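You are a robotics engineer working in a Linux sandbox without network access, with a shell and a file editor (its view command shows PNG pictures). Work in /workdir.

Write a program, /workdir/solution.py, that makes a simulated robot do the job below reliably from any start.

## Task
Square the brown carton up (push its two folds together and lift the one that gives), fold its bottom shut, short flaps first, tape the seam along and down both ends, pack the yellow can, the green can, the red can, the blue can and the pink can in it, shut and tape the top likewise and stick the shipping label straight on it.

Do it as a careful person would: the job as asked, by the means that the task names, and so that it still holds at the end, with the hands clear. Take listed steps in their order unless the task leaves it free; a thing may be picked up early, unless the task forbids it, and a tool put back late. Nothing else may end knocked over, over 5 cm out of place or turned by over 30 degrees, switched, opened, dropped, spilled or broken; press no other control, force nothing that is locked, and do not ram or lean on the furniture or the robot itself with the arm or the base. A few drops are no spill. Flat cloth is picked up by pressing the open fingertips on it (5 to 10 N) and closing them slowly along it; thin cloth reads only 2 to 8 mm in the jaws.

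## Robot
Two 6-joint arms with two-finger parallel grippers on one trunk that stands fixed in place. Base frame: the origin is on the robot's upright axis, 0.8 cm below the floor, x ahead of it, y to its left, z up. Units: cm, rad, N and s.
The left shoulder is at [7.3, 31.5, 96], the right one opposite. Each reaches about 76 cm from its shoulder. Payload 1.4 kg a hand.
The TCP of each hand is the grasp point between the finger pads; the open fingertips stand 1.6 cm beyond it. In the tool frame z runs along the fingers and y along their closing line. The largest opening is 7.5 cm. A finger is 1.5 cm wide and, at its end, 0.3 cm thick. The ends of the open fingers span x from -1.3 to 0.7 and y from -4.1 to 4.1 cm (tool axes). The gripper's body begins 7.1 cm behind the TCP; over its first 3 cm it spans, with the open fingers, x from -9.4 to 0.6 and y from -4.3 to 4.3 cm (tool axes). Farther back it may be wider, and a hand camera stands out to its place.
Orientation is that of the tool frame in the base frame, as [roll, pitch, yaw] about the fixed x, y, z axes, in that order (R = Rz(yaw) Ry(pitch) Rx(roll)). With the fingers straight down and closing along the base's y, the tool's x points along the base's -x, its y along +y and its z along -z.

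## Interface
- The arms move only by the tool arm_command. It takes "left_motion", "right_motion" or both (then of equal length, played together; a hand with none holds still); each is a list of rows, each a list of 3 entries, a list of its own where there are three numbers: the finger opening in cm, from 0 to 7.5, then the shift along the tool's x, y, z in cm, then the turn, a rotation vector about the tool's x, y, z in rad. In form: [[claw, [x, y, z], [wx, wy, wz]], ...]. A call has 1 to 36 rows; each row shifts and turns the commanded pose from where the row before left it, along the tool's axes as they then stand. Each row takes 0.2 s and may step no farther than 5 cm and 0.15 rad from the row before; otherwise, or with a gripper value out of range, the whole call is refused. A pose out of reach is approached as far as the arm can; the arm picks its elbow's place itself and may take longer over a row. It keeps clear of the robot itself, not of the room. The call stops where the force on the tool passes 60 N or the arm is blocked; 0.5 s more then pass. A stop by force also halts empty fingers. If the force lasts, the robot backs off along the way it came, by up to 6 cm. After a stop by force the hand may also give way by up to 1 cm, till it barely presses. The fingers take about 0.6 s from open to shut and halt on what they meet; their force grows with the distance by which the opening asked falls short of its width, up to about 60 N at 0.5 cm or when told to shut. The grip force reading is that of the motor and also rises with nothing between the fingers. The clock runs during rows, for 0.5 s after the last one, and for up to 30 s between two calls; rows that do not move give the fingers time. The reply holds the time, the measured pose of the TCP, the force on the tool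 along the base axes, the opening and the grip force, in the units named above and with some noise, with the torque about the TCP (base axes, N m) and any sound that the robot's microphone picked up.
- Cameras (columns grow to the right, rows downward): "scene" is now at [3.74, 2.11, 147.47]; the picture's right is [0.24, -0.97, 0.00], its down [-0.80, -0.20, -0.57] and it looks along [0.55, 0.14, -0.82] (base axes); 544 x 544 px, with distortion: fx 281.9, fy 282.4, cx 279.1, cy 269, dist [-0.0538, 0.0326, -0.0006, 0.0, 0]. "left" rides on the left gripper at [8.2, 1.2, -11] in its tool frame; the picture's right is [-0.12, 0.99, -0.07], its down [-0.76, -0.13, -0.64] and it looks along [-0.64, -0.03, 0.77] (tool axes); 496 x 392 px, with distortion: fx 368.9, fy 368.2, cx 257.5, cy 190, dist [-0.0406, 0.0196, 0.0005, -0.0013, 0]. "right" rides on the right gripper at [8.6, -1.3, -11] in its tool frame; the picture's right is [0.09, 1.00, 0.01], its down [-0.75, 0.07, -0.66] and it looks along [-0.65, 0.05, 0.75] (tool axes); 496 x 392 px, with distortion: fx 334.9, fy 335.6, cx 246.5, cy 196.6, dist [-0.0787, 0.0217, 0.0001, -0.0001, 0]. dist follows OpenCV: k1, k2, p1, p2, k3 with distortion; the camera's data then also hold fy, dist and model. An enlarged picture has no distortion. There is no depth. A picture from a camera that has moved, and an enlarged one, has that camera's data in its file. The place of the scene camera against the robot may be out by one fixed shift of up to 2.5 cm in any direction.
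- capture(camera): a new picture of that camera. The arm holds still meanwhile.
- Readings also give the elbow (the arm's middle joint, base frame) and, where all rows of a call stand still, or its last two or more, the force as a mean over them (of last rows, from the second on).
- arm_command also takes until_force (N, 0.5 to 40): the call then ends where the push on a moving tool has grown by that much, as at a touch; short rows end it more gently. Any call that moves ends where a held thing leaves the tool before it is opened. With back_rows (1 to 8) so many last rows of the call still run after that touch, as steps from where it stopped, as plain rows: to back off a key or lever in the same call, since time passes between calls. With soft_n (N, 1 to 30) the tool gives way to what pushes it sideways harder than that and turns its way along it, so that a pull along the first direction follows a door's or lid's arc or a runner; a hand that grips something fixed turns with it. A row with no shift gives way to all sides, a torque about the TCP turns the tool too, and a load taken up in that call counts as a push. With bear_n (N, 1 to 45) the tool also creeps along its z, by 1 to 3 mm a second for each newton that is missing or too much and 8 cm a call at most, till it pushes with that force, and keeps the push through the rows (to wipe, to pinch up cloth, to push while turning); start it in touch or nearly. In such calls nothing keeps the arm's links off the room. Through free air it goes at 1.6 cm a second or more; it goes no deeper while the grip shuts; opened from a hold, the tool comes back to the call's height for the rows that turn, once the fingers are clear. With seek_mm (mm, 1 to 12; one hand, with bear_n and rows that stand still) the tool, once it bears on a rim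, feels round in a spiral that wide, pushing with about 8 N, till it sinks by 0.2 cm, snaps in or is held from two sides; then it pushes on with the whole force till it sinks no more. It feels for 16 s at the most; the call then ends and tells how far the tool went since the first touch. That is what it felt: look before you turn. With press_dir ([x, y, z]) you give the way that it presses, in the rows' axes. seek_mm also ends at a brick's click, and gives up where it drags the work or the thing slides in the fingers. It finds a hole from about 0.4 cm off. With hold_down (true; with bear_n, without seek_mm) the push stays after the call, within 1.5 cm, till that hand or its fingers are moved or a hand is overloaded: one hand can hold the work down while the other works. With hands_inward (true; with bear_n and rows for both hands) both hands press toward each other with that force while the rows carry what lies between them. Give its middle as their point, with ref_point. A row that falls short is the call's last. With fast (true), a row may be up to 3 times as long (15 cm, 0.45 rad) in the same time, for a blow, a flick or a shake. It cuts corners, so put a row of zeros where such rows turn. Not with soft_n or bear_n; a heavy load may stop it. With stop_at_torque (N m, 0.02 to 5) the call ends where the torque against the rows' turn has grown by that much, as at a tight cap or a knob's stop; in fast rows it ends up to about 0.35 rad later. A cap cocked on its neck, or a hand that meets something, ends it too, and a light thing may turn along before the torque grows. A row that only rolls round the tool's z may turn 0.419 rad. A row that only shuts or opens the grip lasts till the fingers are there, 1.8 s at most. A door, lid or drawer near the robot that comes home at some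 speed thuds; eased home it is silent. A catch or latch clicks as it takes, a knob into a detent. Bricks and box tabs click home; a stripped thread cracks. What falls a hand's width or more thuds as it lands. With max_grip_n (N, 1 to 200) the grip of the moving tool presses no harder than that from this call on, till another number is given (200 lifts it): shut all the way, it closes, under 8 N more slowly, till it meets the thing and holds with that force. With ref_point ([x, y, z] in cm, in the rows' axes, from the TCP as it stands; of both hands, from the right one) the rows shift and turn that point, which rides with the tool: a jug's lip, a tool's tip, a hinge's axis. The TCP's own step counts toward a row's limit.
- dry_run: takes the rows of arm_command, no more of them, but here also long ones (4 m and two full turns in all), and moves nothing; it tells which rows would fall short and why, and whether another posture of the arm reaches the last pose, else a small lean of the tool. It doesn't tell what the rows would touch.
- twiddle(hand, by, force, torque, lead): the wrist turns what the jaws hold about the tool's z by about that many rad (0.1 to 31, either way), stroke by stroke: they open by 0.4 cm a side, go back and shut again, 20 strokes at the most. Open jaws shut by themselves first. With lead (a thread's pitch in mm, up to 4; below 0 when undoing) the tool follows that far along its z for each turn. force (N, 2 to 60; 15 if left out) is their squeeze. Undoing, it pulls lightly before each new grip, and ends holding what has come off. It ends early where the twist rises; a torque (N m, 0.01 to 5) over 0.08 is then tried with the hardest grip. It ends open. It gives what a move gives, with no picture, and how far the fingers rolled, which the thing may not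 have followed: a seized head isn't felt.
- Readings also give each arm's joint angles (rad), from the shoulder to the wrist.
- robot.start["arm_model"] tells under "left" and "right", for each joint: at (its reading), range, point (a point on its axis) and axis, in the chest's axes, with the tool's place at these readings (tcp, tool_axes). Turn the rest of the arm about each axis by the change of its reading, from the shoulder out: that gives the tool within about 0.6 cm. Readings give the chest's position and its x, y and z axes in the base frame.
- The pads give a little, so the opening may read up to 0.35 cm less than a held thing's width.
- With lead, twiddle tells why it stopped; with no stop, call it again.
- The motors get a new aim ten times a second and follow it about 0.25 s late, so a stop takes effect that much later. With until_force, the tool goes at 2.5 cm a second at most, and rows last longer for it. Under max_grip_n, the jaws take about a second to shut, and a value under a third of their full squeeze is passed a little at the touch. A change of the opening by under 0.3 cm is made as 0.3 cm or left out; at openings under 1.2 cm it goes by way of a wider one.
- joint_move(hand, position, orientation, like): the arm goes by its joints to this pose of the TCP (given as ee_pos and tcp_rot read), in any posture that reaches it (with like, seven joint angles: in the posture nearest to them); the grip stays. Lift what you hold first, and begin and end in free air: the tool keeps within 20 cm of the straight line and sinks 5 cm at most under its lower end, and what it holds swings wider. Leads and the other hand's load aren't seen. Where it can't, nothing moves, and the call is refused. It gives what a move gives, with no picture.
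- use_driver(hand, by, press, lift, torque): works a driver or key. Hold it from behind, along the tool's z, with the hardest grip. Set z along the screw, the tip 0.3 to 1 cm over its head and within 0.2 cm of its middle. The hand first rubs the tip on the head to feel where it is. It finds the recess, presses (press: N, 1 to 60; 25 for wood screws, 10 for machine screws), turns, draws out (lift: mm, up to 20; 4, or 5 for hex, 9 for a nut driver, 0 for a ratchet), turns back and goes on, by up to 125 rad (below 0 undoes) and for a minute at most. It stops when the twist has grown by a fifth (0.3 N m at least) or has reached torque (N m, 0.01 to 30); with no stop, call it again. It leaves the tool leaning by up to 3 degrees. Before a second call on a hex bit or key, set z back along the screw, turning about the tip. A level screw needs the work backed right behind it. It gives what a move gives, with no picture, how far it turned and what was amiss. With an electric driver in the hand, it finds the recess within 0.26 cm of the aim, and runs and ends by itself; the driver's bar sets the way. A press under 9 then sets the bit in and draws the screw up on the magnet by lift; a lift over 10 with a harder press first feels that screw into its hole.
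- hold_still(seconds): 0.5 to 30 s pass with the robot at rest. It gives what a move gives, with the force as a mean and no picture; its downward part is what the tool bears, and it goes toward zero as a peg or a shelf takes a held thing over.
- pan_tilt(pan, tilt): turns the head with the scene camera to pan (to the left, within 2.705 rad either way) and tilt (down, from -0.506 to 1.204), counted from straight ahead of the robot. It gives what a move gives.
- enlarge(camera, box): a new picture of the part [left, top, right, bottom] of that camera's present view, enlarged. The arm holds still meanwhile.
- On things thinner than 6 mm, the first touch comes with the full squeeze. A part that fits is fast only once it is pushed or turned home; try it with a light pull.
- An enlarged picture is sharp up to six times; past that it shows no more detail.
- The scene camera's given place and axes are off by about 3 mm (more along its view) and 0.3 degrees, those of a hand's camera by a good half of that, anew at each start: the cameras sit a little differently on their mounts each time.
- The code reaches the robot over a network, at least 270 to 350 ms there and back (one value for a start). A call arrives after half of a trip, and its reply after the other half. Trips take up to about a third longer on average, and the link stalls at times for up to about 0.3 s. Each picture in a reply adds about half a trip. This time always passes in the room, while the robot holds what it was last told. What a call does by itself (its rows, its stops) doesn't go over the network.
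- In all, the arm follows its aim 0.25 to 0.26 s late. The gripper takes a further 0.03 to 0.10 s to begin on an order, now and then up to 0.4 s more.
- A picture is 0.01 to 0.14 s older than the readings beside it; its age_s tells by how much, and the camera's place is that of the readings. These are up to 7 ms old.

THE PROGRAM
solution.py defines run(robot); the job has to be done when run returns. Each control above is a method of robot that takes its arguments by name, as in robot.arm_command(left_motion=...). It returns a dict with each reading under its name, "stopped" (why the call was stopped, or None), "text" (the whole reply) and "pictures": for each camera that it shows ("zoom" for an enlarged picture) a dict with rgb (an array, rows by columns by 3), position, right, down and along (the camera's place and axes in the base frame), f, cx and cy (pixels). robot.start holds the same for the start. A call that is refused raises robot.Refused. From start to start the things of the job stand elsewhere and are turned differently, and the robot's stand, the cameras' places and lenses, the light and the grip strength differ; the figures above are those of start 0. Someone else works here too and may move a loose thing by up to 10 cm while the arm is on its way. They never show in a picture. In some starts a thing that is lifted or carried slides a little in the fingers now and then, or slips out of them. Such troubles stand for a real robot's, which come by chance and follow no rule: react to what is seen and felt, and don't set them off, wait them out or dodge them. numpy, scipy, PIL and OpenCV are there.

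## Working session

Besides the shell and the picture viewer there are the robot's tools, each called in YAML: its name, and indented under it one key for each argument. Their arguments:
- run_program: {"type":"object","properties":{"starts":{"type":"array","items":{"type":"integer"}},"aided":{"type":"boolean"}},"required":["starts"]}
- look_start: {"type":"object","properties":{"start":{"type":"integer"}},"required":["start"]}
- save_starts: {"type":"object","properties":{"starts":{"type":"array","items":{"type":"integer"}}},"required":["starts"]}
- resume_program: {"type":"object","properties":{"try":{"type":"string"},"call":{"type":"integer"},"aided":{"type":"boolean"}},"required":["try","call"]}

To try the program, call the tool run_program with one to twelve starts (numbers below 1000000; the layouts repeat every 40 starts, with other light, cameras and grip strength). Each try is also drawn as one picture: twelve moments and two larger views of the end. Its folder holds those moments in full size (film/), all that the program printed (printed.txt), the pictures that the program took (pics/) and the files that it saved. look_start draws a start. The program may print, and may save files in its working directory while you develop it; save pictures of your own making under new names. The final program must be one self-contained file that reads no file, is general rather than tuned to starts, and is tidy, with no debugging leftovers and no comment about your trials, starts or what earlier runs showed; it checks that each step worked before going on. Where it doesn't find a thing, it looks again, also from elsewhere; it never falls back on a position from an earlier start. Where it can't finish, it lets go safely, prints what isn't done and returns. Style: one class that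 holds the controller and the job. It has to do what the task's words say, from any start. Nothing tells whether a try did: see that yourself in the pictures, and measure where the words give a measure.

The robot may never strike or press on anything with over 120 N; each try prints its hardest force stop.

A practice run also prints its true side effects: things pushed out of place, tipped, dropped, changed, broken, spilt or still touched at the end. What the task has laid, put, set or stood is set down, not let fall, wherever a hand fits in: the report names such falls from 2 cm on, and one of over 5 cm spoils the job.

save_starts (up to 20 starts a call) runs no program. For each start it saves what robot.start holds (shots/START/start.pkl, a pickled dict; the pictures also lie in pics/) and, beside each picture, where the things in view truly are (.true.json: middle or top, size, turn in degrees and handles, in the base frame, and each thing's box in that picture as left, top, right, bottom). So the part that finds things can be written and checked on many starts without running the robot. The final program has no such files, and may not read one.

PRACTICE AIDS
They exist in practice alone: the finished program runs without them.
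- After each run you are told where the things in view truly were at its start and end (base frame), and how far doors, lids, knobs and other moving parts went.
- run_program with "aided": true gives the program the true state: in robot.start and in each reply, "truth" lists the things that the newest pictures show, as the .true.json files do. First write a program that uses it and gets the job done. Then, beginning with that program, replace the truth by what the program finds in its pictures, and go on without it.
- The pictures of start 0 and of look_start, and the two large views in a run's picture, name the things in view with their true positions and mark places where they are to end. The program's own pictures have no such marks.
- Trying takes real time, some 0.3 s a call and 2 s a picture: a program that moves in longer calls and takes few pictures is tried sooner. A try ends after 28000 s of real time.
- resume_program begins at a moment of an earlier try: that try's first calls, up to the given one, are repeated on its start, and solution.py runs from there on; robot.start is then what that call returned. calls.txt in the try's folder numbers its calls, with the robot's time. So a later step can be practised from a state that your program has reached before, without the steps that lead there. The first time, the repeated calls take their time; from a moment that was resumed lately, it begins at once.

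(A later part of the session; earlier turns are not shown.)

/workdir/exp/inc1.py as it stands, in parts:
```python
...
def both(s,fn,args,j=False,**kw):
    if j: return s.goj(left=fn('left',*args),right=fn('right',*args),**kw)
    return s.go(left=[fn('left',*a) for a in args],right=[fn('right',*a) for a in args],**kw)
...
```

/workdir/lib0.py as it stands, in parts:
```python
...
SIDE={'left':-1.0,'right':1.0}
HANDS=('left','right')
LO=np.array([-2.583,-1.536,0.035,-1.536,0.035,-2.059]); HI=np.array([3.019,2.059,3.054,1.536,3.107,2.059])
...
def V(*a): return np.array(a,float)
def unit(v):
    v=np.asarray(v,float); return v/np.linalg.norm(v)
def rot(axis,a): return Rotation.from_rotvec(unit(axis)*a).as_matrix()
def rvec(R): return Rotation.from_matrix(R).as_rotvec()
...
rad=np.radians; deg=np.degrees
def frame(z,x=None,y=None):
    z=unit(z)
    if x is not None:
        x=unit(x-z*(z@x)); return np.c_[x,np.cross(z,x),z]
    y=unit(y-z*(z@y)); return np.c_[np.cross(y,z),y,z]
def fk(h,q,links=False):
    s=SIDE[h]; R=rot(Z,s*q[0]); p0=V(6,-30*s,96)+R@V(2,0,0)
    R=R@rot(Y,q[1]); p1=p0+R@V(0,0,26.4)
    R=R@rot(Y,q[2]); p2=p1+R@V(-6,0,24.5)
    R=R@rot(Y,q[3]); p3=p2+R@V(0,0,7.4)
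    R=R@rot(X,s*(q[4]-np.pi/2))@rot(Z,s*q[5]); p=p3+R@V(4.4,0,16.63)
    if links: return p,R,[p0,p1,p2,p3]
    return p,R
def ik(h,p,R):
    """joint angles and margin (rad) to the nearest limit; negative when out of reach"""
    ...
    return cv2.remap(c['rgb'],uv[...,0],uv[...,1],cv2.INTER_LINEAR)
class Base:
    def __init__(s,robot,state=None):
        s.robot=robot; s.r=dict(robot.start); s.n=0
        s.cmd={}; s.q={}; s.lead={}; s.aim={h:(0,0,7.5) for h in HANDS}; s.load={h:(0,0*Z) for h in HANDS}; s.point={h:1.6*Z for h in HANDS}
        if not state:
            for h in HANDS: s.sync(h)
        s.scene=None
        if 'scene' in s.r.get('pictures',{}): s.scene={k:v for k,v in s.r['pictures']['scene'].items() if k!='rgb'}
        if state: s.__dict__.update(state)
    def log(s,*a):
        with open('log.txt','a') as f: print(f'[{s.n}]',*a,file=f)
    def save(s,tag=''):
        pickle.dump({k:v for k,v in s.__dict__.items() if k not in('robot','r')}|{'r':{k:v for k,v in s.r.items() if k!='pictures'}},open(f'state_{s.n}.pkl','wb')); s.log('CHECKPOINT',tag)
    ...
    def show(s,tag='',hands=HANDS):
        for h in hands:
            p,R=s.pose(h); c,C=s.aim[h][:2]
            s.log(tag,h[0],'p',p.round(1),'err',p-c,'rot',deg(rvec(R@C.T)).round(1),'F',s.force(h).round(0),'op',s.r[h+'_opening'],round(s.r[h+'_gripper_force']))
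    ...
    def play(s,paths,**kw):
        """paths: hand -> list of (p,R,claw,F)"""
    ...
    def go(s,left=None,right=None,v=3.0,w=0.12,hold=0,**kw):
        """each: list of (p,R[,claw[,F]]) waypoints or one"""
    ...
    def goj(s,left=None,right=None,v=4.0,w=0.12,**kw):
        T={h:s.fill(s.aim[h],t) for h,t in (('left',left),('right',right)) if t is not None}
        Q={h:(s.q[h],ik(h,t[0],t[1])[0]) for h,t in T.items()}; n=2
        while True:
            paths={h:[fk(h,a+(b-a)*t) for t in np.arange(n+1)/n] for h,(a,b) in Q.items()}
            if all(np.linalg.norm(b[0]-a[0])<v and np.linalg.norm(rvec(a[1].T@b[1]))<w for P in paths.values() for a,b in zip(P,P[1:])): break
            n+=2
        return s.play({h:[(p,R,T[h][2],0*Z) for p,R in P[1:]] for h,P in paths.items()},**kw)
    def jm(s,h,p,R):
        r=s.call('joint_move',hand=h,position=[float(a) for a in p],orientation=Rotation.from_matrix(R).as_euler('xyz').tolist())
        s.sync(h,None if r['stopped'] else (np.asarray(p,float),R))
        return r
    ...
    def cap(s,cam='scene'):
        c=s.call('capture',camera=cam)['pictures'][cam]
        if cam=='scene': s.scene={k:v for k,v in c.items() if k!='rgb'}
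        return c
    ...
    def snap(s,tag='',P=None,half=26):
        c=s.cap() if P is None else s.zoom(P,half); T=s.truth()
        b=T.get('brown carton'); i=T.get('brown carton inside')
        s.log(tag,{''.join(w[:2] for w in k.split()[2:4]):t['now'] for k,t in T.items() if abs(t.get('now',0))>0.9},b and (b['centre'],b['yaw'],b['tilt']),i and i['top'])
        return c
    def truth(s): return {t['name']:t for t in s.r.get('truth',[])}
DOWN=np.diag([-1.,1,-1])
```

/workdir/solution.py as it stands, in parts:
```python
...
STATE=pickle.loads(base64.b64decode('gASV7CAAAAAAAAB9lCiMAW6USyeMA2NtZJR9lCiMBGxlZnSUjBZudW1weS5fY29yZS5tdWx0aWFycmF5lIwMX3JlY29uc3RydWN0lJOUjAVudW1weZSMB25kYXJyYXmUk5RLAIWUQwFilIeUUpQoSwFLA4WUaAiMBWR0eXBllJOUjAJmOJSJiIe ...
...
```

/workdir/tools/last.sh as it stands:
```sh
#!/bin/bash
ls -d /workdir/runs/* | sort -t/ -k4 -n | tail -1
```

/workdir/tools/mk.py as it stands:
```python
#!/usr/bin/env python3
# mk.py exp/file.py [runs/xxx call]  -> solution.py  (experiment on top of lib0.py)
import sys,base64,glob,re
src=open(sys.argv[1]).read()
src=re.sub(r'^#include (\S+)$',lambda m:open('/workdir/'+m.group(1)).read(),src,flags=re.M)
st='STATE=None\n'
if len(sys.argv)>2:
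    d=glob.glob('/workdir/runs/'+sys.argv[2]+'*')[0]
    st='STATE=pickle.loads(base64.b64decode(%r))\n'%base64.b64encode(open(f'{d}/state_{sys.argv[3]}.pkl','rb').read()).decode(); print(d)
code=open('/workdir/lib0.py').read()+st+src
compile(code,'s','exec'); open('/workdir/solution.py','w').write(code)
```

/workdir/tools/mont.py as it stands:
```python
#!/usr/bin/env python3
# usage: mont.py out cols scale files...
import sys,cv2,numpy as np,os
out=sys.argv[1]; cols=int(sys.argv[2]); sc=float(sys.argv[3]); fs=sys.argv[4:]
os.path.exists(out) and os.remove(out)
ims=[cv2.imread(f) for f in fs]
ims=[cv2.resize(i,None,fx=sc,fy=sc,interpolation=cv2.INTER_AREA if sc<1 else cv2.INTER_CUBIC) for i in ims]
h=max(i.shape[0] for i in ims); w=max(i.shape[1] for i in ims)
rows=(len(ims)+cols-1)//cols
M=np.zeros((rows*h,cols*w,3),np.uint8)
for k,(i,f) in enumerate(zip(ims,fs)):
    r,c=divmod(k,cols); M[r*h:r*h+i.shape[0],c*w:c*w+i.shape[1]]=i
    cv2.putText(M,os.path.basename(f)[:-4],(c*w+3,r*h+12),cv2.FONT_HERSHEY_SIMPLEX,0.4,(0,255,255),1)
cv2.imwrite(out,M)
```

```bash
cd /workdir; cat > exp/e13.py <<'E'
#include exp/inc1.py
def run(robot):
    s=Base(robot,STATE); z0=s.z0; T=s.truth()
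    b=T['brown carton']; ex=rot(Z,rad(b['yaw']))@X; a=T['brown carton right wall']['now']; c0=V(*b['centre'][:2],z0+7.6)+7.5*np.cos(rad(a))*ex
    e0=ex; c1=V(38,0,z0+13.3); e1=-Y; M=(c0+c1)/2; L=90-a
    P=lambda c,e,t,beta=0,back=0,w=0,lean=0,gam=14:(c,e,t,beta,back,w,lean,1.5,gam)
    both(s,side,(c0+12*Z-10*X,e0,150,8),j=True)
    both(s,pinch,P(c0+12*Z,e0,0,20,5,4,L,25),j=True)
    both(s,pinch,[P(c0,e0,0,0,4.5,4,L),P(c0,e0,0,0,0,4,L)],v=2); s.show('in'); s.snap('in',M); s.cap('left')
    both(s,pinch,[P(c0,e0,0,0,0,0,L)]); s.show('shut')
    a,b=V(*c0[:2],z0+16.5),V(*c1[:2],z0+16.5)
    def at(t): 
        k=t/87; c=c0+(c1-c0)*k; c[2]=z0+1.5+13.1*np.sin(rad(t))+7.6*np.cos(rad(t)); return P(c,unit(e0+(e1-e0)*k),t,35*k,0,0,0,14-2*k)
    both(s,pinch,[at(t) for t in (0,15,30,45)],v=2,w=0.1); s.show('45'); s.snap('45',M)
    both(s,pinch,[at(t) for t in (60,75,87)],v=2,w=0.1); s.show('87'); s.snap('87',M)
    both(s,pinch,[P(c1,e1,88,35,0,0,0,11)],v=0.7); s.show('down'); s.snap('down',M); s.save()
    both(s,pinch,[P(c1,e1,88,35,0,3,0,11),P(c1,e1,88,35,0,3,0,11),P(c1,e1,90,0,0,3,0,-10),P(c1,e1,90,0,5,3,0,-20)],v=1); s.snap('free',M); s.save()
    s.log([(k,t.get('centre'),t.get('now')) for k,t in s.truth().items() if 'carton' in k])
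E
python3 tools/mk.py exp/e13.py 017 39
```

```text
/workdir/runs/017_start18
```

resume_program:
  try: "017_start18"
  call: 39
  aided: true

```text
start 18: the program ran to its end; ended at 88 s after 14 calls; force stops 0; side effects: none; picture: runs/024_start18/film.png
truly, at the start (base frame, cm): brown carton middle [42.5, 0.7, 73.6], turned -96.0 degrees; yellow can middle [58.5, 15.8, 77.7], turned 12.0 degrees; brown carton inside top [37.6, 1.2, 81.3], turned -96.0 degrees; green can middle [29.7, 30.5, 77.7], turned 168.0 degrees; red can middle [50.8, 28.5, 77.7], turned -164.0 degrees; blue can middle [43.2, 36.8, 77.7], turned 90.0 degrees; pink can middle [58.2, 24.2, 77.7], turned -165.0 degrees; shipping label middle [49.8, -45.8, 80.9], turned -96.0 degrees; red tape gun middle [33.6, -42.0, 76.3], turned -100.0 degrees; label feeder middle [52.3, -46.0, 77.2], turned -96.0 degrees; brown carton right bottom flap middle [31.7, -16.3, 73.9], turned to -0.0 degrees (shut 90.0, open 0.0); brown carton right wall middle [40.7, -17.2, 73.9], turned to 2.0 degrees (shut 90.0, open 0.0); brown carton back bottom flap middle [31.6, -13.2, 74.5], turned to 0.0 degrees (shut 90.0, open 0.0); brown carton back wall middle [41.0, -14.2, 74.5], turned to 178.0 degrees (shut 90.0, open 0.0); brown carton right top flap middle [49.6, -18.1, 73.9], turned to -0.0 degrees (shut 90.0, open 0.0); brown carton back top flap middle [50.3, -15.2, 74.5], turned to 0.0 degrees (shut 90.0, open 0.0)
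truly, at the end (base frame, cm): brown carton middle [42.3, 1.1, 73.6], turned -98.0 degrees; yellow can middle [60.0, 16.8, 77.7], turned 11.0 degrees; brown carton inside top [37.4, 1.9, 81.3], turned -98.0 degrees; green can middle [29.7, 30.5, 77.7], turned 168.0 degrees; red can middle [50.8, 28.5, 77.7], turned -164.0 degrees; blue can middle [43.2, 36.8, 77.7], turned 90.0 degrees; pink can middle [58.2, 24.2, 77.7], turned -165.0 degrees; shipping label middle [49.8, -45.8, 80.9], turned -96.0 degrees; brown carton back wall middle [42.0, -1.3, 88.8], turned to 99.5 degrees (shut 90.0, open 0.0); brown carton back bottom flap middle [32.7, 0.1, 88.8], turned to 0.0 degrees (shut 90.0, open 0.0); brown carton back top flap middle [51.2, -2.7, 88.8], turned to 0.0 degrees (shut 90.0, open 0.0); brown carton right wall middle [40.6, -10.6, 81.2], turned to 80.5 degrees (shut 90.0, open 0.0); brown carton left wall middle [43.7, 10.5, 81.2], turned to 80.5 degrees (shut 90.0, open 0.0); brown carton left bottom flap middle [34.8, 11.8, 81.2], turned to -0.0 degrees (shut 90.0, open 0.0); brown carton right bottom flap middle [31.7, -9.3, 81.1], turned to 0.0 degrees (shut 90.0, open 0.0); brown carton right top flap middle [49.5, -12.0, 81.1], turned to 0.0 degrees (shut 90.0, open 0.0)
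truly, parts that move: brown carton right bottom flap turns from 90 (shut) to 0 (open) degrees: -0 at the start, -0 to -0 on the way, 0 at the end; brown carton right wall turns from 90 (shut) to 0 (open) degrees: 2 at the start, 2 to 97.7 on the way, 80.5 at the end; brown carton back bottom flap turns from 90 (shut) to 0 (open) degrees: 0 at the start, 0 to 0 on the way, 0 at the end; brown carton back wall turns from 90 (shut) to 0 (open) degrees: 178 at the start, 82.3 to 178 on the way, 99.5 at the end; brown carton right top flap turns from 90 (shut) to 0 (open) degrees: -0 at the start, -0 to -0 on the way, 0 at the end; brown carton back top flap turns from 90 (shut) to 0 (open) degrees: 0 at the start, 0 to 0 on the way, 0 at the end; brown carton front bottom flap turns from 90 (shut) to 0 (open) degrees: 0 at the start, 0 to 0 on the way, 0 at the end; brown carton left wall turns from 90 (shut) to 0 (open) degrees: 97.7 at the start, 80.5 to 97.7 on the way, 80.5 at the end
```

```bash
cd /workdir; d=$(tools/last.sh); cat $d/log.txt; python3 tools/mont.py /tmp/m.png 6 0.45 $d/p*.jpg
```

```text
[42] TEXT right hand out of reach, approached as far as the arm can: row 2 (row 2: the arm would meet the robot's body; short by 1.2 cm and 0.035 rad)
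[42] in l p [28.2 14.6 91.5] err [0. 0. 0.] rot [0. 0. 0.] F [2. 2. 4.] op 3.98 0
[42] in r p [ 24.4 -11.3  91.6] err [0. 0. 0.] rot [0. 0. 0.] F [ 2. -0.  3.] op 4.0 0
[43] in {'lewa': 80.5, 'riwa': 80.5, 'bawa': 99.5} ([42.3, 1.1, 73.6], -98.0, 0) None
[45] TEXT left hand out of reach, approached as far as the arm can: row 1 (row 1: the arm would meet the robot's body; short by 2.0 cm and 0.052 rad)
[45] TEXT right hand out of reach, approached as far as the arm can: row 1 (row 1: the arm would meet the robot's body; short by 2.8 cm and 0.087 rad)
[45] shut l p [28.4 14.4 90.6] err [0. 0. 0.] rot [0. 0. 0.] F [0. 1. 4.] op 0.0 41
[45] shut r p [ 24.4 -11.2  91.6] err [0. 0. 0.] rot [0. 0. 0.] F [ 1. -1.  2.] op 0.0 40
[46] TEXT left hand out of reach, approached as far as the arm can: row 1 (row 1: the arm would meet the robot's body; short by 1.7 cm and 0.07 rad)
[46] TEXT right hand out of reach, approached as far as the arm can: row 1 (row 1: the arm would meet the robot's body; short by 1.7 cm and 0.07 rad)
[46] 45 l p [28.4 14.4 90.6] err [0. 0. 0.] rot [0. 0. 0.] F [1. 2. 3.] op 0.0 40
[46] 45 r p [ 24.5 -11.2  91.5] err [0. 0. 0.] rot [0. 0. 0.] F [-1. -3.  0.] op 0.0 41
[47] 45 {'lewa': 80.5, 'riwa': 80.5, 'bawa': 99.5} ([42.3, 1.1, 73.6], -98.0, 0) [37.4, 1.9, 81.3]
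[48] 87 l p [38.9 14.1 98.5] err [-0.05  0.36 -0.37] rot [ 0.  -0.   0.3] F [-5. -0. -1.] op 0.0 41
[48] 87 r p [ 38.8 -14.1  98.6] err [-0.14 -0.35 -0.27] rot [-0.6 -0.  -0.6] F [-10.  -1.  -3.] op 0.0 41
[49] 87 {'bawa': 99.5, 'lewa': 80.5, 'riwa': 80.5} ([42.3, 1.1, 73.6], -98.0, 0) [37.4, 1.9, 81.3]
[50] down l p [39.  14.1 96.8] err [-0.1   0.36 -0.4 ] rot [0.1 0.3 0.5] F [ 0. -1.  2.] op 0.0 41
[50] down r p [ 39.  -14.1  96.7] err [-0.11 -0.4  -0.54] rot [-0.4  0.2 -0.8] F [2. 1. 2.] op 0.0 41
[51] down {'bawa': 99.5, 'riwa': 80.5, 'lewa': 80.5} ([42.3, 1.1, 73.6], -98.0, 0) [37.4, 1.9, 81.3]
[51] CHECKPOINT 
[53] free {'bawa': 99.5, 'riwa': 80.5, 'lewa': 80.5} ([42.3, 1.1, 73.6], -98.0, 0) [37.4, 1.9, 81.3]
[53] CHECKPOINT 
[53] [('brown carton', [42.3, 1.1, 73.6], None), ('brown carton inside', None, None), ('brown carton back wall', [42.0, -1.3, 88.8], 99.5), ('brown carton back bottom flap', [32.7, 0.1, 88.8], 0.0), ('brown carton back top flap', [51.2, -2.7, 88.8], 0.0), ('brown carton right wall', [40.6, -10.6, 81.2], 80.5), ('brown carton left wall', [43.7, 10.5, 81.2], 80.5), ('brown carton left bottom flap', [34.8, 11.8, 81.2], -0.0), ('brown carton right bottom flap', [31.7, -9.3, 81.1], 0.0), ('brown carton right top flap', [49.5, -12.0, 81.1], 0.0)]
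```

View /tmp/m.png

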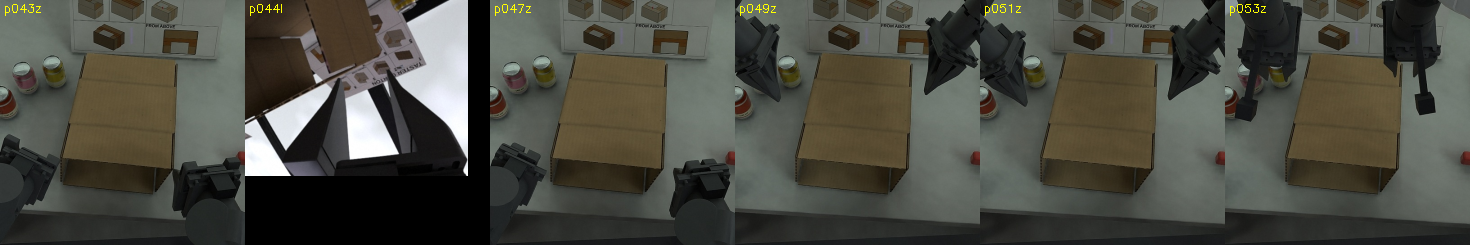

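```bash
cd /workdir; cat > exp/e14.py <<'E'
import re
def run(robot):
    s=Base(robot,STATE); out=[]
    s.jm('left',V(42,15,100),frame(V(1,0,-1),y=Y)); s.jm('right',V(30,-50,100),DOWN)
    p0,R0=s.cmd['left']
    for th,yaw,roll in [(t,0,0) for t in (105,120,135,150,180)]+[(135,0,90),(135,0,-90),(135,-40,0),(135,40,0),(180,60,0),(180,-100,0)]:
      for y in (0,10,20,35):
        res=[]
        for z in (76,82,88,94,102):
            R=rot(Z,rad(yaw))@frame(V(np.sin(rad(th)),0,np.cos(rad(th))),y=Y)@rot(Z,rad(roll)); p=V(46,y,z)
            rows=[[4.0,(R0.T@(p-p0)).tolist(),rvec(R0.T@R).tolist()]]+[[4.0,(R.T@-X).tolist(),[0,0,0]]]*35
            t=robot.dry_run(left_motion=rows)['text']
            if not out: s.log(t)
            out.append((th,yaw,roll,y,z,t))
    pickle.dump(out,open('dry.pkl','wb'))
E
python3 tools/mk.py exp/e14.py
```

```text
(no output)
```

run_program:
  starts: [18]
  aided: true

```text
start 18: the program ran to its end; ended at 79 s after 222 calls; force stops 0; side effects: none; picture: runs/025_start18/film.png
truly, at the start (base frame, cm): brown carton middle [42.5, 0.7, 73.6], turned -96.0 degrees; yellow can middle [58.5, 15.8, 77.7], turned 12.0 degrees; brown carton inside top [37.6, 1.2, 81.3], turned -96.0 degrees; green can middle [29.7, 30.5, 77.7], turned 168.0 degrees; red can middle [50.8, 28.5, 77.7], turned -164.0 degrees; blue can middle [43.2, 36.8, 77.7], turned 90.0 degrees; pink can middle [58.2, 24.2, 77.7], turned -165.0 degrees; shipping label middle [49.8, -45.8, 80.9], turned -96.0 degrees; red tape gun middle [33.6, -42.0, 76.3], turned -100.0 degrees; label feeder middle [52.3, -46.0, 77.2], turned -96.0 degrees; brown carton right bottom flap middle [31.7, -16.3, 73.9], turned to -0.0 degrees (shut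 90.0, open 0.0); brown carton right wall middle [40.7, -17.2, 73.9], turned to 2.0 degrees (shut 90.0, open 0.0); brown carton back bottom flap middle [31.6, -13.2, 74.5], turned to 0.0 degrees (shut 90.0, open 0.0); brown carton back wall middle [41.0, -14.2, 74.5], turned to 178.0 degrees (shut 90.0, open 0.0); brown carton right top flap middle [49.6, -18.1, 73.9], turned to -0.0 degrees (shut 90.0, open 0.0); brown carton back top flap middle [50.3, -15.2, 74.5], turned to 0.0 degrees (shut 90.0, open 0.0)
truly, at the end (base frame, cm): brown carton middle [42.5, 0.7, 73.6], turned -96.0 degrees; yellow can middle [58.5, 15.8, 77.7], turned 12.0 degrees; brown carton inside top [37.6, 1.2, 81.3], turned -96.0 degrees; green can middle [29.7, 30.5, 77.7], turned 168.0 degrees; red can middle [50.8, 28.5, 77.7], turned -164.0 degrees; blue can middle [43.2, 36.8, 77.7], turned 90.0 degrees; pink can middle [58.2, 24.2, 77.7], turned -165.0 degrees; shipping label middle [49.8, -45.8, 80.9], turned -96.0 degrees; red tape gun middle [33.6, -42.0, 76.3], turned -100.0 degrees; brown carton left wall middle [42.8, 3.7, 74.3], turned to 2.0 degrees (shut 90.0, open 0.0); brown carton left bottom flap middle [33.9, 4.6, 74.3], turned to 0.0 degrees (shut 90.0, open 0.0); brown carton left top flap middle [51.8, 2.8, 74.3], turned to 0.0 degrees (shut 90.0, open 0.0); brown carton front bottom flap middle [33.2, 1.7, 73.6], turned to 0.0 degrees (shut 90.0, open 0.0); brown carton front top flap middle [51.9, -0.3, 73.6], turned to 0.0 degrees (shut 90.0, open 0.0); label feeder middle [52.3, -46.0, 77.2], turned -96.0 degrees; brown carton back wall middle [41.0, -14.2, 74.5], turned to 178.0 degrees (shut 90.0, open 0.0)
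truly, parts that move: brown carton right bottom flap turns from 90 (shut) to 0 (open) degrees: -0 at the start, -0 to -0 on the way, -0 at the end; brown carton right wall turns from 90 (shut) to 0 (open) degrees: 2 at the start, 2 to 2 on the way, 2 at the end; brown carton back bottom flap turns from 90 (shut) to 0 (open) degrees: 0 at the start, 0 to 0 on the way, 0 at the end; brown carton back wall turns from 90 (shut) to 0 (open) degrees: 178 at the start, 178 to 178 on the way, 178 at the end; brown carton right top flap turns from 90 (shut) to 0 (open) degrees: -0 at the start, -0 to -0 on the way, -0 at the end; brown carton back top flap turns from 90 (shut) to 0 (open) degrees: 0 at the start, 0 to 0 on the way, 0 at the end; brown carton left wall turns from 90 (shut) to 0 (open) degrees: 2 at the start, 2 to 2 on the way, 2 at the end; brown carton left bottom flap turns from 90 (shut) to 0 (open) degrees: 0 at the start, 0 to 0 on the way, 0 at the end
```

```bash
cd /workdir; d=$(tools/last.sh); cat $d/log.txt | cut -c1-900; python3 -c "
import pickle
o=pickle.load(open('$d/dry.pkl','rb'))
for i in (6,26,46,86): print(o[i][:5],o[i][5][:500])"
```

```text
[2] left hand would fall short: row 9, 10, 11, 12, 13, 14, 15, 16, 17, 18, 19, 20, 21, 22, 23, 24, 25, 26, 27, 28, 29, 30, 31, 32, 33, 34, 35, 36 (row 9: the arm would meet the robot's body; short by 0.8 cm and 0.0 rad; no clear posture reaches the last pose from here)
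(105, 0, 0, 10, 82) left hand would fall short: row 17, 18, 19, 20, 21, 22, 23, 24, 25, 26, 27, 28, 29, 30, 31, 32, 33, 34, 35, 36 (row 17: the arm would meet the robot's body; short by 0.4 cm and 0.0 rad; no clear posture reaches the last pose from here)
(120, 0, 0, 10, 82) left hand would fall short: row 15, 16, 17, 18, 19, 20, 21, 22, 23, 24, 25, 26, 27, 28, 29, 30, 31, 32, 33, 34, 35, 36 (row 15: the arm would meet the robot's body; short by 0.6 cm and 0.0 rad; no clear posture reaches the last pose from here)
(135, 0, 0, 10, 82) left hand would fall short: row 15, 16, 17, 18, 19, 20, 21, 22, 23, 24, 25, 26, 27, 28, 29, 30, 31, 32, 33, 34, 35, 36 (row 15: the arm would meet the robot's body; short by 0.5 cm and 0.0 rad; no clear posture reaches the last pose from here)
(180, 0, 0, 10, 82) left hand would fall short: row 31, 32, 33, 34, 35, 36 (row 31: the arm would meet the robot's body; short by 1.1 cm and 0.0 rad; no clear posture reaches the last pose from here)
```

```bash
cd /workdir; cat > /tmp/a.py <<'E'
import sys,re; sys.path.insert(0,'/workdir')
from lib0 import *
o=pickle.load(open('runs/025_start18/dry.pkl','rb'))
line=''
for th,yaw,roll,y,z,t in o:
    m=re.search(r'\(row (\d+): ([^;]*); short by ([\d.]+)',t)
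    R=rot(Z,rad(yaw))@frame(V(np.sin(rad(th)),0,np.cos(rad(th))),y=Y)@rot(Z,rad(roll))
    if z==76: line=f'{th} {yaw} {roll} y{y}: '
    if m and 'body' in m[2] and int(m[1])>1:
        p=V(47-int(m[1])+min(1,float(m[3])),y,z); c=p+R@V(8.4,0,-11); w=p-R@V(4.4,0,16.63)
        line+=f'| {p[0]:.0f} c{c[0]:.0f},{c[1]:.0f},{c[2]:.0f} w{w[0]:.0f},{w[2]:.0f} '
    else: line+='| - '
    if z==102 and 'c' in line: print(line)
E
python3 /tmp/a.py
```

```text
105 0 0 y0: | 39 c26,0,71 w24,85 | 30 c18,0,77 w15,91 | 32 c19,0,83 w17,97 | 18 c5,0,89 w3,103 | - 
105 0 0 y10: | 41 c28,10,71 w26,85 | 30 c18,10,77 w15,91 | 32 c19,10,83 w17,97 | - | - 
105 0 0 y20: | - | - | - | 24 c12,20,89 w9,103 | - 
105 0 0 y35: | - | - | - | 25 c12,35,89 w10,103 | 27 c14,35,97 w12,111 
120 0 0 y0: | 30 c16,0,74 w18,88 | 33 c19,0,80 w20,94 | 32 c19,0,86 w20,100 | 16 c2,0,92 w3,106 | 16 c2,0,100 w3,114 
120 0 0 y10: | 30 c16,10,74 w18,88 | 33 c19,10,80 w20,94 | 32 c19,10,86 w20,100 | 15 c1,10,92 w2,106 | - 
120 0 0 y20: | - | 33 c19,20,80 w20,94 | 32 c19,20,86 w20,100 | 17 c3,20,92 w5,106 | - 
120 0 0 y35: | - | - | 32 c19,35,86 w20,100 | 26 c13,35,92 w14,106 | - 
135 0 0 y0: | 32 c18,0,78 w23,91 | 32 c19,0,84 w24,97 | 14 c1,0,90 w6,103 | 14 c1,0,96 w6,109 | 14 c1,0,104 w6,117 
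135 0 0 y10: | 32 c18,10,78 w23,91 | 32 c19,10,84 w24,97 | - | - | - 
135 0 0 y20: | 32 c18,20,78 w23,91 | 32 c19,20,84 w24,97 | 23 c9,20,90 w14,103 | 15 c1,20,96 w6,109 | - 
135 0 0 y35: | 32 c18,35,78 w23,91 | 32 c19,35,84 w24,97 | 25 c11,35,90 w16,103 | 26 c13,35,96 w18,109 | - 
150 0 0 y0: | 32 c19,0,81 w27,93 | 20 c7,0,87 w15,99 | 14 c1,0,93 w9,105 | 14 c1,0,99 w9,111 | 14 c1,0,107 w9,119 
150 0 0 y10: | 32 c19,10,81 w27,93 | 20 c7,10,87 w15,99 | - | - | - 
150 0 0 y20: | 32 c19,20,81 w27,93 | 24 c12,20,87 w20,99 | 15 c2,20,93 w10,105 | 13 c0,20,99 w8,111 | - 
150 0 0 y35: | 32 c19,35,81 w27,93 | 25 c13,35,87 w21,99 | 25 c12,35,93 w20,105 | 15 c2,35,99 w10,111 | - 
180 0 0 y10: | 17 c9,10,87 w21,93 | 17 c9,10,93 w21,99 | - | - | - 
180 0 0 y20: | 19 c11,20,87 w23,93 | 17 c9,20,93 w21,99 | 12 c4,20,99 w16,105 | 11 c3,20,105 w16,111 | - 
180 0 0 y35: | 20 c12,35,87 w24,93 | 19 c10,35,93 w23,99 | 18 c10,35,99 w23,105 | 14 c5,35,105 w18,111 | - 
135 0 90 y0: | 30 c22,8,84 w18,88 | 26 c18,8,90 w14,94 | 21 c13,8,96 w9,100 | 14 c6,8,102 w2,106 | 14 c6,8,110 w2,114 
135 0 90 y10: | 30 c22,18,84 w18,88 | 26 c18,18,90 w14,94 | 21 c13,18,96 w9,100 | 14 c6,18,102 w2,106 | 14 c6,18,110 w2,114 
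135 0 90 y20: | 30 c22,28,84 w18,88 | 26 c18,28,90 w14,94 | 22 c14,28,96 w10,100 | 19 c11,28,102 w7,106 | - 
135 0 90 y35: | - | - | 27 c19,43,96 w15,100 | 22 c15,43,102 w11,106 | - 
135 0 -90 y35: | 30 c22,27,84 w18,88 | - | 22 c14,27,96 w10,100 | 20 c12,27,102 w8,106 | - 
135 -40 0 y0: | 29 c18,9,78 w22,91 | 29 c18,9,84 w22,97 | - | - | - 
135 -40 0 y10: | 29 c18,19,78 w22,91 | 29 c18,19,84 w22,97 | - | - | - 
135 -40 0 y20: | 29 c18,29,78 w22,91 | 29 c18,29,84 w22,97 | 22 c12,29,90 w16,103 | 25 c14,29,96 w18,109 | - 
135 -40 0 y35: | 26 c15,44,78 w19,91 | 27 c16,44,84 w20,97 | 18 c7,44,90 w11,103 | 19 c8,44,96 w12,109 | - 
135 40 0 y0: | 30 c19,-9,78 w23,91 | 30 c19,-9,84 w23,97 | - | - | - 
135 40 0 y10: | 29 c19,1,78 w23,91 | 30 c19,1,84 w23,97 | - | - | - 
135 40 0 y20: | 29 c19,11,78 w23,91 | 30 c19,11,84 w23,97 | - | - | - 
135 40 0 y35: | 30 c19,26,78 w23,91 | 30 c19,26,84 w23,97 | 23 c12,26,90 w16,103 | 25 c14,26,96 w18,109 | - 
180 60 0 y0: | 22 c18,-7,87 w24,93 | 22 c17,-7,93 w24,99 | - | - | - 
180 60 0 y10: | 22 c18,3,87 w24,93 | 22 c17,3,93 w24,99 | - | - | - 
180 60 0 y20: | 22 c18,13,87 w24,93 | 22 c17,13,93 w24,99 | 16 c11,13,99 w18,105 | 14 c10,13,105 w17,111 | - 
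180 60 0 y35: | 22 c18,28,87 w24,93 | 22 c17,28,93 w24,99 | 17 c13,28,99 w19,105 | 14 c9,28,105 w16,111 | - 
180 -100 0 y0: | 24 c25,8,87 w23,93 | 23 c24,8,93 w22,99 | - | - | - 
180 -100 0 y10: | 24 c25,18,87 w23,93 | 23 c24,18,93 w22,99 | - | - | - 
180 -100 0 y20: | 24 c25,28,87 w23,93 | 23 c24,28,93 w22,99 | 14 c15,28,99 w13,105 | - | - 
180 -100 0 y35: | 24 c25,43,87 w23,93 | 23 c24,43,93 w22,99 | 20 c21,43,99 w19,105 | 19 c20,43,105 w18,111 | - 
```

```bash
cd /workdir
cat > /tmp/a.py <<'E'
import sys; sys.path.insert(0,'/workdir')
from lib0 import *
for sg in (1,-1):
 for y in (-8,0,8):
  for z in (89,99):
    out=[]
    for x in (22,26,30,34,38,42,46,50):
        ok=[t for t in range(0,331,5) if ik('left',V(x,y,z),frame(V(np.sin(rad(t)),0,np.cos(rad(t))),x=sg*Y))[1]>0.06]
        out.append(f'x{x}:{ok[0]}-{ok[-1]}' if ok else '-')
    print(sg,y,z,*out)
E
python3 /tmp/a.py
```

```text
1 -8 89 x22:100-195 x26:95-185 x30:90-180 x34:90-175 x38:90-165 x42:85-155 x46:85-150 x50:80-140
1 -8 99 x22:100-160 x26:95-160 x30:90-155 x34:85-155 x38:85-150 x42:80-140 x46:80-135 x50:75-130
1 0 89 x22:100-210 x26:95-200 x30:95-195 x34:95-190 x38:95-185 x42:90-175 x46:90-170 x50:85-160
1 0 99 x22:100-180 x26:90-175 x30:90-175 x34:90-170 x38:85-165 x42:85-160 x46:85-155 x50:80-150
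1 8 89 x22:100-215 x26:95-210 x30:95-205 x34:95-200 x38:95-195 x42:95-185 x46:95-180 x50:95-175
1 8 99 x22:100-190 x26:90-185 x30:90-180 x34:90-180 x38:90-175 x42:90-170 x46:85-165 x50:85-160
-1 -8 89 - - x30:95-95 x34:95-95 x38:95-100 x42:90-105 x46:90-105 x50:90-110
-1 -8 99 - x26:90-90 x30:90-95 x34:90-95 x38:90-100 x42:85-105 x46:85-105 x50:80-110
-1 0 89 - - x30:95-95 x34:100-100 x38:100-105 x42:95-110 x46:95-115 x50:95-120
-1 0 99 - x26:90-90 x30:90-95 x34:90-100 x38:90-105 x42:90-110 x46:85-115 x50:85-120
-1 8 89 - - x30:100-100 x34:105-205 x38:105-200 x42:100-195 x46:100-185 x50:100-180
-1 8 99 - x26:95-95 x30:90-100 x34:90-105 x38:90-115 x42:90-125 x46:90-175 x50:85-170
```

```bash
cd /workdir; cat >> exp/inc1.py <<'E'
def lpinch(h,c,ex,t,th,back=0,w=0):
    """hold on the far/upper long flap; t: 0 lying, 90 standing; th: pitch of the fingers"""
    ey=np.cross(Z,ex); Q=rot(ex,-rad(t)); z=ey*np.sin(rad(th))+Z*np.cos(rad(th))
    return c-5.55*(Q@ey)+7.4*(Q@Z)-(5.5+back)*z,frame(z,x=ex*SIDE[h]),w
E
cat > exp/e13.py <<'E'
#include exp/inc1.py
def run(robot):
    s=Base(robot,STATE); z0=s.z0; T=s.truth(); h='right'
    b=T['brown carton']; ex=rot(Z,rad(b['yaw']))@X; ey=np.cross(Z,ex); a=T['brown carton right wall']['now']; c0=V(*b['centre'][:2],z0+7.9)+15*np.cos(rad(a))*ex
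    c1=V(40,0,z0+13.3); e1=-Y; M=(c0+c1)/2
    p,R,_=lpinch(h,c0,ex,0,110); p=p-1.6*Z
    s.goj(right=(p-5*ey+10*Z+10*ex,R,4)); s.go(right=[(p-5.5*ey+6*Z,R),(p-5.5*ey+0.5*Z,R),(p,R)],v=2); s.show('in',[h]); s.snap('in',M); s.cap(h)
    s.go(right=(p+1.6*Z,R,0),v=0.5); s.snap('shut',M)
    def at(t,th,k,lift=1.5):
        e=unit(ex+(e1-ex)*k); f=np.cross(Z,e); E0=c0+13.05*ey; E1=c1-7.6*f; E=E0+(E1-E0)*k; E[2]=z0+lift
        Q=rot(e,-rad(t)); return lpinch(h,E-13.1*(Q@f)+7.6*(Q@Z),e,t,th)
    s.go(right=[at(20,115,0.2),at(38,135,0.6)],v=2,w=0.1); s.snap('38',M)
    s.go(right=[at(60,165,1)],v=2,w=0.1); s.snap('60',M)
    s.go(right=[at(60,165,1,0),at(75,163,1,0)],v=1,w=0.1); s.snap('75',M)
    s.go(right=[at(90,158,1,0)],v=1,w=0.1); s.snap('90',M); s.show('',[h]); s.save()
    p,R,_=at(90,158,1,0)
    s.go(right=[(p,R,5),(p,R,5),(p-6*R[:,2],R,5)],v=1); s.snap('free',M); s.save()
    s.log([(k,t.get('centre'),t.get('now')) for k,t in s.truth().items() if 'carton' in k])
E
python3 tools/mk.py exp/e13.py 017 39
```

```text
/workdir/runs/017_start18
```

resume_program:
  try: "017_start18"
  call: 39
  aided: true

```text
start 18: the program ran to its end; ended at 89 s after 16 calls; force stops 0; side effects: none; picture: runs/026_start18/film.png
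truly, at the start (base frame, cm): brown carton middle [42.5, 0.7, 73.6], turned -96.0 degrees; yellow can middle [58.5, 15.8, 77.7], turned 12.0 degrees; brown carton inside top [37.6, 1.2, 81.3], turned -96.0 degrees; green can middle [29.7, 30.5, 77.7], turned 168.0 degrees; red can middle [50.8, 28.5, 77.7], turned -164.0 degrees; blue can middle [43.2, 36.8, 77.7], turned 90.0 degrees; pink can middle [58.2, 24.2, 77.7], turned -165.0 degrees; shipping label middle [49.8, -45.8, 80.9], turned -96.0 degrees; red tape gun middle [33.6, -42.0, 76.3], turned -100.0 degrees; label feeder middle [52.3, -46.0, 77.2], turned -96.0 degrees; brown carton right bottom flap middle [31.7, -16.3, 73.9], turned to -0.0 degrees (shut 90.0, open 0.0); brown carton right wall middle [40.7, -17.2, 73.9], turned to 2.0 degrees (shut 90.0, open 0.0); brown carton back bottom flap middle [31.6, -13.2, 74.5], turned to 0.0 degrees (shut 90.0, open 0.0); brown carton back wall middle [41.0, -14.2, 74.5], turned to 178.0 degrees (shut 90.0, open 0.0); brown carton right top flap middle [49.6, -18.1, 73.9], turned to -0.0 degrees (shut 90.0, open 0.0); brown carton back top flap middle [50.3, -15.2, 74.5], turned to 0.0 degrees (shut 90.0, open 0.0)
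truly, at the end (base frame, cm): brown carton middle [43.1, 3.7, 73.6], turned -121.0 degrees; yellow can middle [60.0, 16.8, 77.7], turned 11.0 degrees; brown carton inside top [38.9, 6.2, 81.3], turned -121.0 degrees; green can middle [29.7, 30.5, 77.7], turned 168.0 degrees; red can middle [50.8, 28.5, 77.7], turned -164.0 degrees; blue can middle [43.2, 36.8, 77.7], turned 90.0 degrees; pink can middle [58.2, 24.2, 77.7], turned -165.0 degrees; shipping label middle [49.8, -45.8, 80.9], turned -96.0 degrees; brown carton back wall middle [38.4, -4.2, 85.9], turned to 127.7 degrees (shut 90.0, open 0.0); brown carton back top flap middle [46.5, -9.0, 85.9], turned to 0.0 degrees (shut 90.0, open 0.0); brown carton back bottom flap middle [30.4, 0.7, 85.9], turned to 0.0 degrees (shut 90.0, open 0.0); brown carton left wall middle [46.2, 8.9, 79.9], turned to 52.3 degrees (shut 90.0, open 0.0); brown carton left top flap middle [54.0, 4.3, 79.9], turned to 0.1 degrees (shut 90.0, open 0.0); brown carton right wall middle [35.3, -9.4, 79.6], turned to 52.3 degrees (shut 90.0, open 0.0); brown carton left bottom flap middle [38.5, 13.5, 79.9], turned to -0.0 degrees (shut 90.0, open 0.0); brown carton right top flap middle [43.0, -14.0, 79.6], turned to 0.0 degrees (shut 90.0, open 0.0)
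truly, parts that move: brown carton right bottom flap turns from 90 (shut) to 0 (open) degrees: -0 at the start, -0 to -0 on the way, 0 at the end; brown carton right wall turns from 90 (shut) to 0 (open) degrees: 2 at the start, 2 to 97.7 on the way, 52.3 at the end; brown carton back bottom flap turns from 90 (shut) to 0 (open) degrees: 0 at the start, 0 to 0 on the way, 0 at the end; brown carton back wall turns from 90 (shut) to 0 (open) degrees: 178 at the start, 82.3 to 178 on the way, 127.7 at the end; brown carton right top flap turns from 90 (shut) to 0 (open) degrees: -0 at the start, -0 to -0 on the way, 0 at the end; brown carton back top flap turns from 90 (shut) to 0 (open) degrees: 0 at the start, 0 to 0 on the way, 0 at the end; brown carton front bottom flap turns from 90 (shut) to 0 (open) degrees: 0 at the start, 0 to 0 on the way, 0 at the end; brown carton left wall turns from 90 (shut) to 0 (open) degrees: 97.7 at the start, 52.3 to 97.7 on the way, 52.3 at the end
```

```bash
cd /workdir; d=$(tools/last.sh); cat $d/log.txt | grep -v "carton"; python3 tools/mont.py /tmp/m.png 6 0.45 $d/p*.jpg
```

```text
[41] in r p [31.2  0.1 89.1] err [-0.13 -0.02  0.12] rot [ 0.2 -0.3 -0.1] F [-2. 10. -3.] op 4.0 0
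[42] in {'bawa': 127.7, 'riwa': 52.3, 'lewa': 52.3} ([43.1, 3.7, 73.6], -121.0, 0) None
[45] shut {'bawa': 127.7, 'riwa': 52.3, 'lewa': 52.3} ([43.1, 3.7, 73.6], -121.0, 0) None
[47] 38 {'bawa': 127.7, 'riwa': 52.3, 'lewa': 52.3} ([43.1, 3.7, 73.6], -121.0, 0) None
[47] UNREACHABLE right [ 34.64   0.   103.86] [ 0.96  0.65  0.75  1.59  1.78 -0.63] -0.05694518454236319
[49] 60 {'bawa': 127.7, 'riwa': 52.3, 'lewa': 52.3} ([43.1, 3.7, 73.6], -121.0, 0) None
[49] UNREACHABLE right [ 34.64   0.   103.11] [ 0.96  0.63  0.81  1.55  1.78 -0.63] -0.010521695910771234
[51] 75 {'bawa': 127.7, 'lewa': 52.3, 'riwa': 52.3} ([43.1, 3.7, 73.6], -121.0, 0) None
[53] 90 {'bawa': 127.7, 'lewa': 52.3, 'riwa': 52.3} ([43.1, 3.7, 73.6], -121.0, 0) None
[53]  r p [45.2 -0.  96.7] err [-0.11 -0.05 -0.45] rot [-0.5  0.5 -0.1] F [-8. -8. -3.] op 0.0 41
[53] CHECKPOINT 
[53] UNREACHABLE right [ 43.09   0.   102.71] [ 0.84  0.88  0.41  1.58  1.85 -0.77] -0.048527644120467395
[55] free {'bawa': 127.7, 'lewa': 52.3, 'riwa': 52.3} ([43.1, 3.7, 73.6], -121.0, 0) None
[55] CHECKPOINT 
```

View /tmp/m.png

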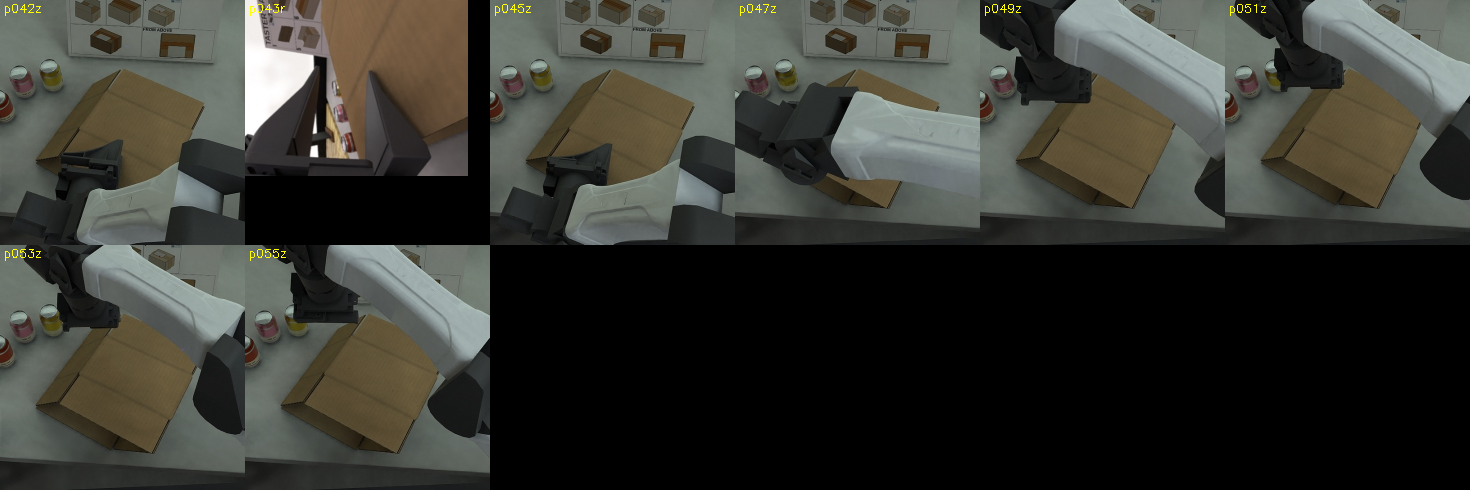

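```bash
cd /workdir
python3 - <<'E'
s=open('lib0.py').read()
s=s.replace("class Base:",'''def turns(axis,a):
    c,s=np.cos(a),np.sin(a); M=np.zeros((len(a),3,3)); i,j=(axis+1)%3,(axis+2)%3
    M[:,axis,axis]=1; M[:,i,i]=M[:,j,j]=c; M[:,j,i]=s; M[:,i,j]=-s; return M
def hand_balls(w):
    b=[(-4.4,0,-13,3.5),(-4.4,0,-17,4.5),(8.4,0,-11,2.8),(3.5,0,-11.5,1.6)]
    for g in (-1,1): b+=[(-0.3,g*(w/2+0.1),0.8,0.9),(-1,g*(w/2+0.2),-1.5,1.5),(-1.8,g*(w/2+0.4),-4.3,2.3),(-5,g*(w/2+0.6),-6,2),(-1.7,g*2,-9,2.9),(-7,g*2,-9,2.9)]
    return np.array(b)
def arm_balls(h,Q,balls):
    s=SIDE[h]; R=turns(2,s*Q[:,0]); p0=V(6,-30*s,96)+R@V(2,0,0)
    R=R@turns(1,Q[:,1]); p1=p0+R@V(0,0,26.4); R=R@turns(1,Q[:,2]); fore=[p1+R@V(-6,0,z) for z in (4,9,14,19,24.5)]
    R=R@turns(1,Q[:,3]); p3=fore[-1]+R@V(0,0,7.4); R=R@turns(0,s*(Q[:,4]-np.pi/2))@turns(2,s*Q[:,5]); p=p3+R@V(4.4,0,16.63)
    return np.concatenate([np.stack([p1]+fore,1),p[:,None]+np.einsum('nij,kj->nki',R,balls[:,:3])],1),np.r_[5,4,3.5,3.5,3.5,4.5,balls[:,3]]
def box_gap(P,box):
    c,R,half=box; d=np.abs((P-c)@R)-half
    return np.linalg.norm(np.maximum(d,0),axis=-1)+np.minimum(d.max(-1),0)
BODY=[(V(0,0,81.5),np.eye(3),V(16.2,45,3)),(V(5,30,90),np.eye(3),V(5,5,8)),(V(5,-30,90),np.eye(3),V(5,5,8)),(V(-5,0,115),np.eye(3),V(4,4,35)),(V(2,0,150),np.eye(3),V(7,7,7))]
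class Base:
    world={}; carried={}
    def balls(s,h,w=None): return np.r_[hand_balls(s.aim[h][2] if w is None else w),s.carried.get(h,np.zeros((0,4)))]
    def gaps(s,h,Q,w=None,skip=()):
        P,r=arm_balls(h,np.atleast_2d(Q),s.balls(h,w)); o=HANDS[h=='left']; O,ro=arm_balls(o,s.q[o][None],s.balls(o))
        g=(np.linalg.norm(P[:,:,None]-O[0],axis=-1)-ro).min(-1)-1
        for b in BODY+[b for k,b in s.world.items() if k not in skip]: g=np.minimum(g,box_gap(P,b))
        return (g-r).min(1)
    def route(s,h,a,b,w):
        rng=np.random.default_rng(0); W=V(45,45,35,22,17,9); ga,gb=s.gaps(h,[a,b],w)
        dist=lambda u,v:np.linalg.norm((u-v)*W,axis=-1)
        def free(u,v):
            Q=np.linspace(u,v,int(dist(u,v)/2)+2)
            return (s.gaps(h,Q,w)>np.minimum(2.5,np.minimum(ga-0.2+0.15*dist(Q,a),gb-0.2+0.15*dist(Q,b)))).all()
        if free(a,b): return [a,b]
        trees=[[[a]],[[b]]]; best=None
        for i in range(1500):
            q=np.clip(a+(b-a)*rng.uniform(-0.1,1.1)+rng.normal(size=6)*rng.uniform(2,12+i/40)/W,LO+0.1,HI-0.1); q[2]=max(q[2],0.5)
            if s.gaps(h,q,w)[0]<2.5: continue
            got=[]
            for t in trees:
                for path in [t[0]]+sorted(t[1:],key=lambda p:dist(p[-1],q))[:1]:
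                    if free(path[-1],q): t.append(path+[q]); got.append(t[-1]); break
            if len(got)==2:
                path=np.array(got[0]+got[1][-2::-1]); cost=dist(path[1:],path[:-1]).sum()
                if best is None or cost<best[0]: best=(cost,path)
            if best and i>80: return best[1]
        raise RuntimeError(f'no route {h} {ga} {gb}')
    def travel(s,h,p,R,w=None):
        w=s.aim[h][2] if w is None else w; q,m=ik(h,p,R)
        if m<0: s.log('UNREACHABLE travel',h,p,q,m)
        way=s.route(h,s.q[h],np.clip(q,LO,HI),max(w,s.aim[h][2])); rows=[]
        for a,b in zip(way,way[1:]):
            n=2
            while True:
                P=[fk(h,q) for q in np.linspace(a,b,n)]
                if all(np.linalg.norm(v[0]-u[0])<4.3 and np.linalg.norm(rvec(u[1].T@v[1]))<0.13 for u,v in zip(P,P[1:])): break
                n+=1+n//8
            rows+=[(p,R,w,0*Z) for p,R in P[1:]]
        return s.play({h:rows})''',1)
open('lib0.py','w').write(s)
s=open('exp/e13.py').read()
s=s.replace("s.goj(right=(p-5*ey+10*Z+10*ex,R,4)); s.go(right=[(p-5.5*ey+6*Z,R),","""s.world={'table':(V(60,0,z0-5),np.eye(3),V(40,70,5)),'leaflet':(V(70,0,z0+15),np.eye(3),V(5,22,15)),'cans':(V(45,30,z0+4),np.eye(3),V(18,10,5)),'gun':(V(42,-42,z0+4),np.eye(3),V(17,16,4)),'carton':(c0-1.2*ex,np.c_[ex,ey,Z],V(12,13.2,8))}
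    s.travel(h,p-5.5*ey+3*Z,R,4); s.go(right=[""").replace("165,1","160,1").replace("163,1","160,1")
open('exp/e13.py','w').write(s)
E
python3 tools/mk.py exp/e13.py 017 39
```

```text
/workdir/runs/017_start18
```

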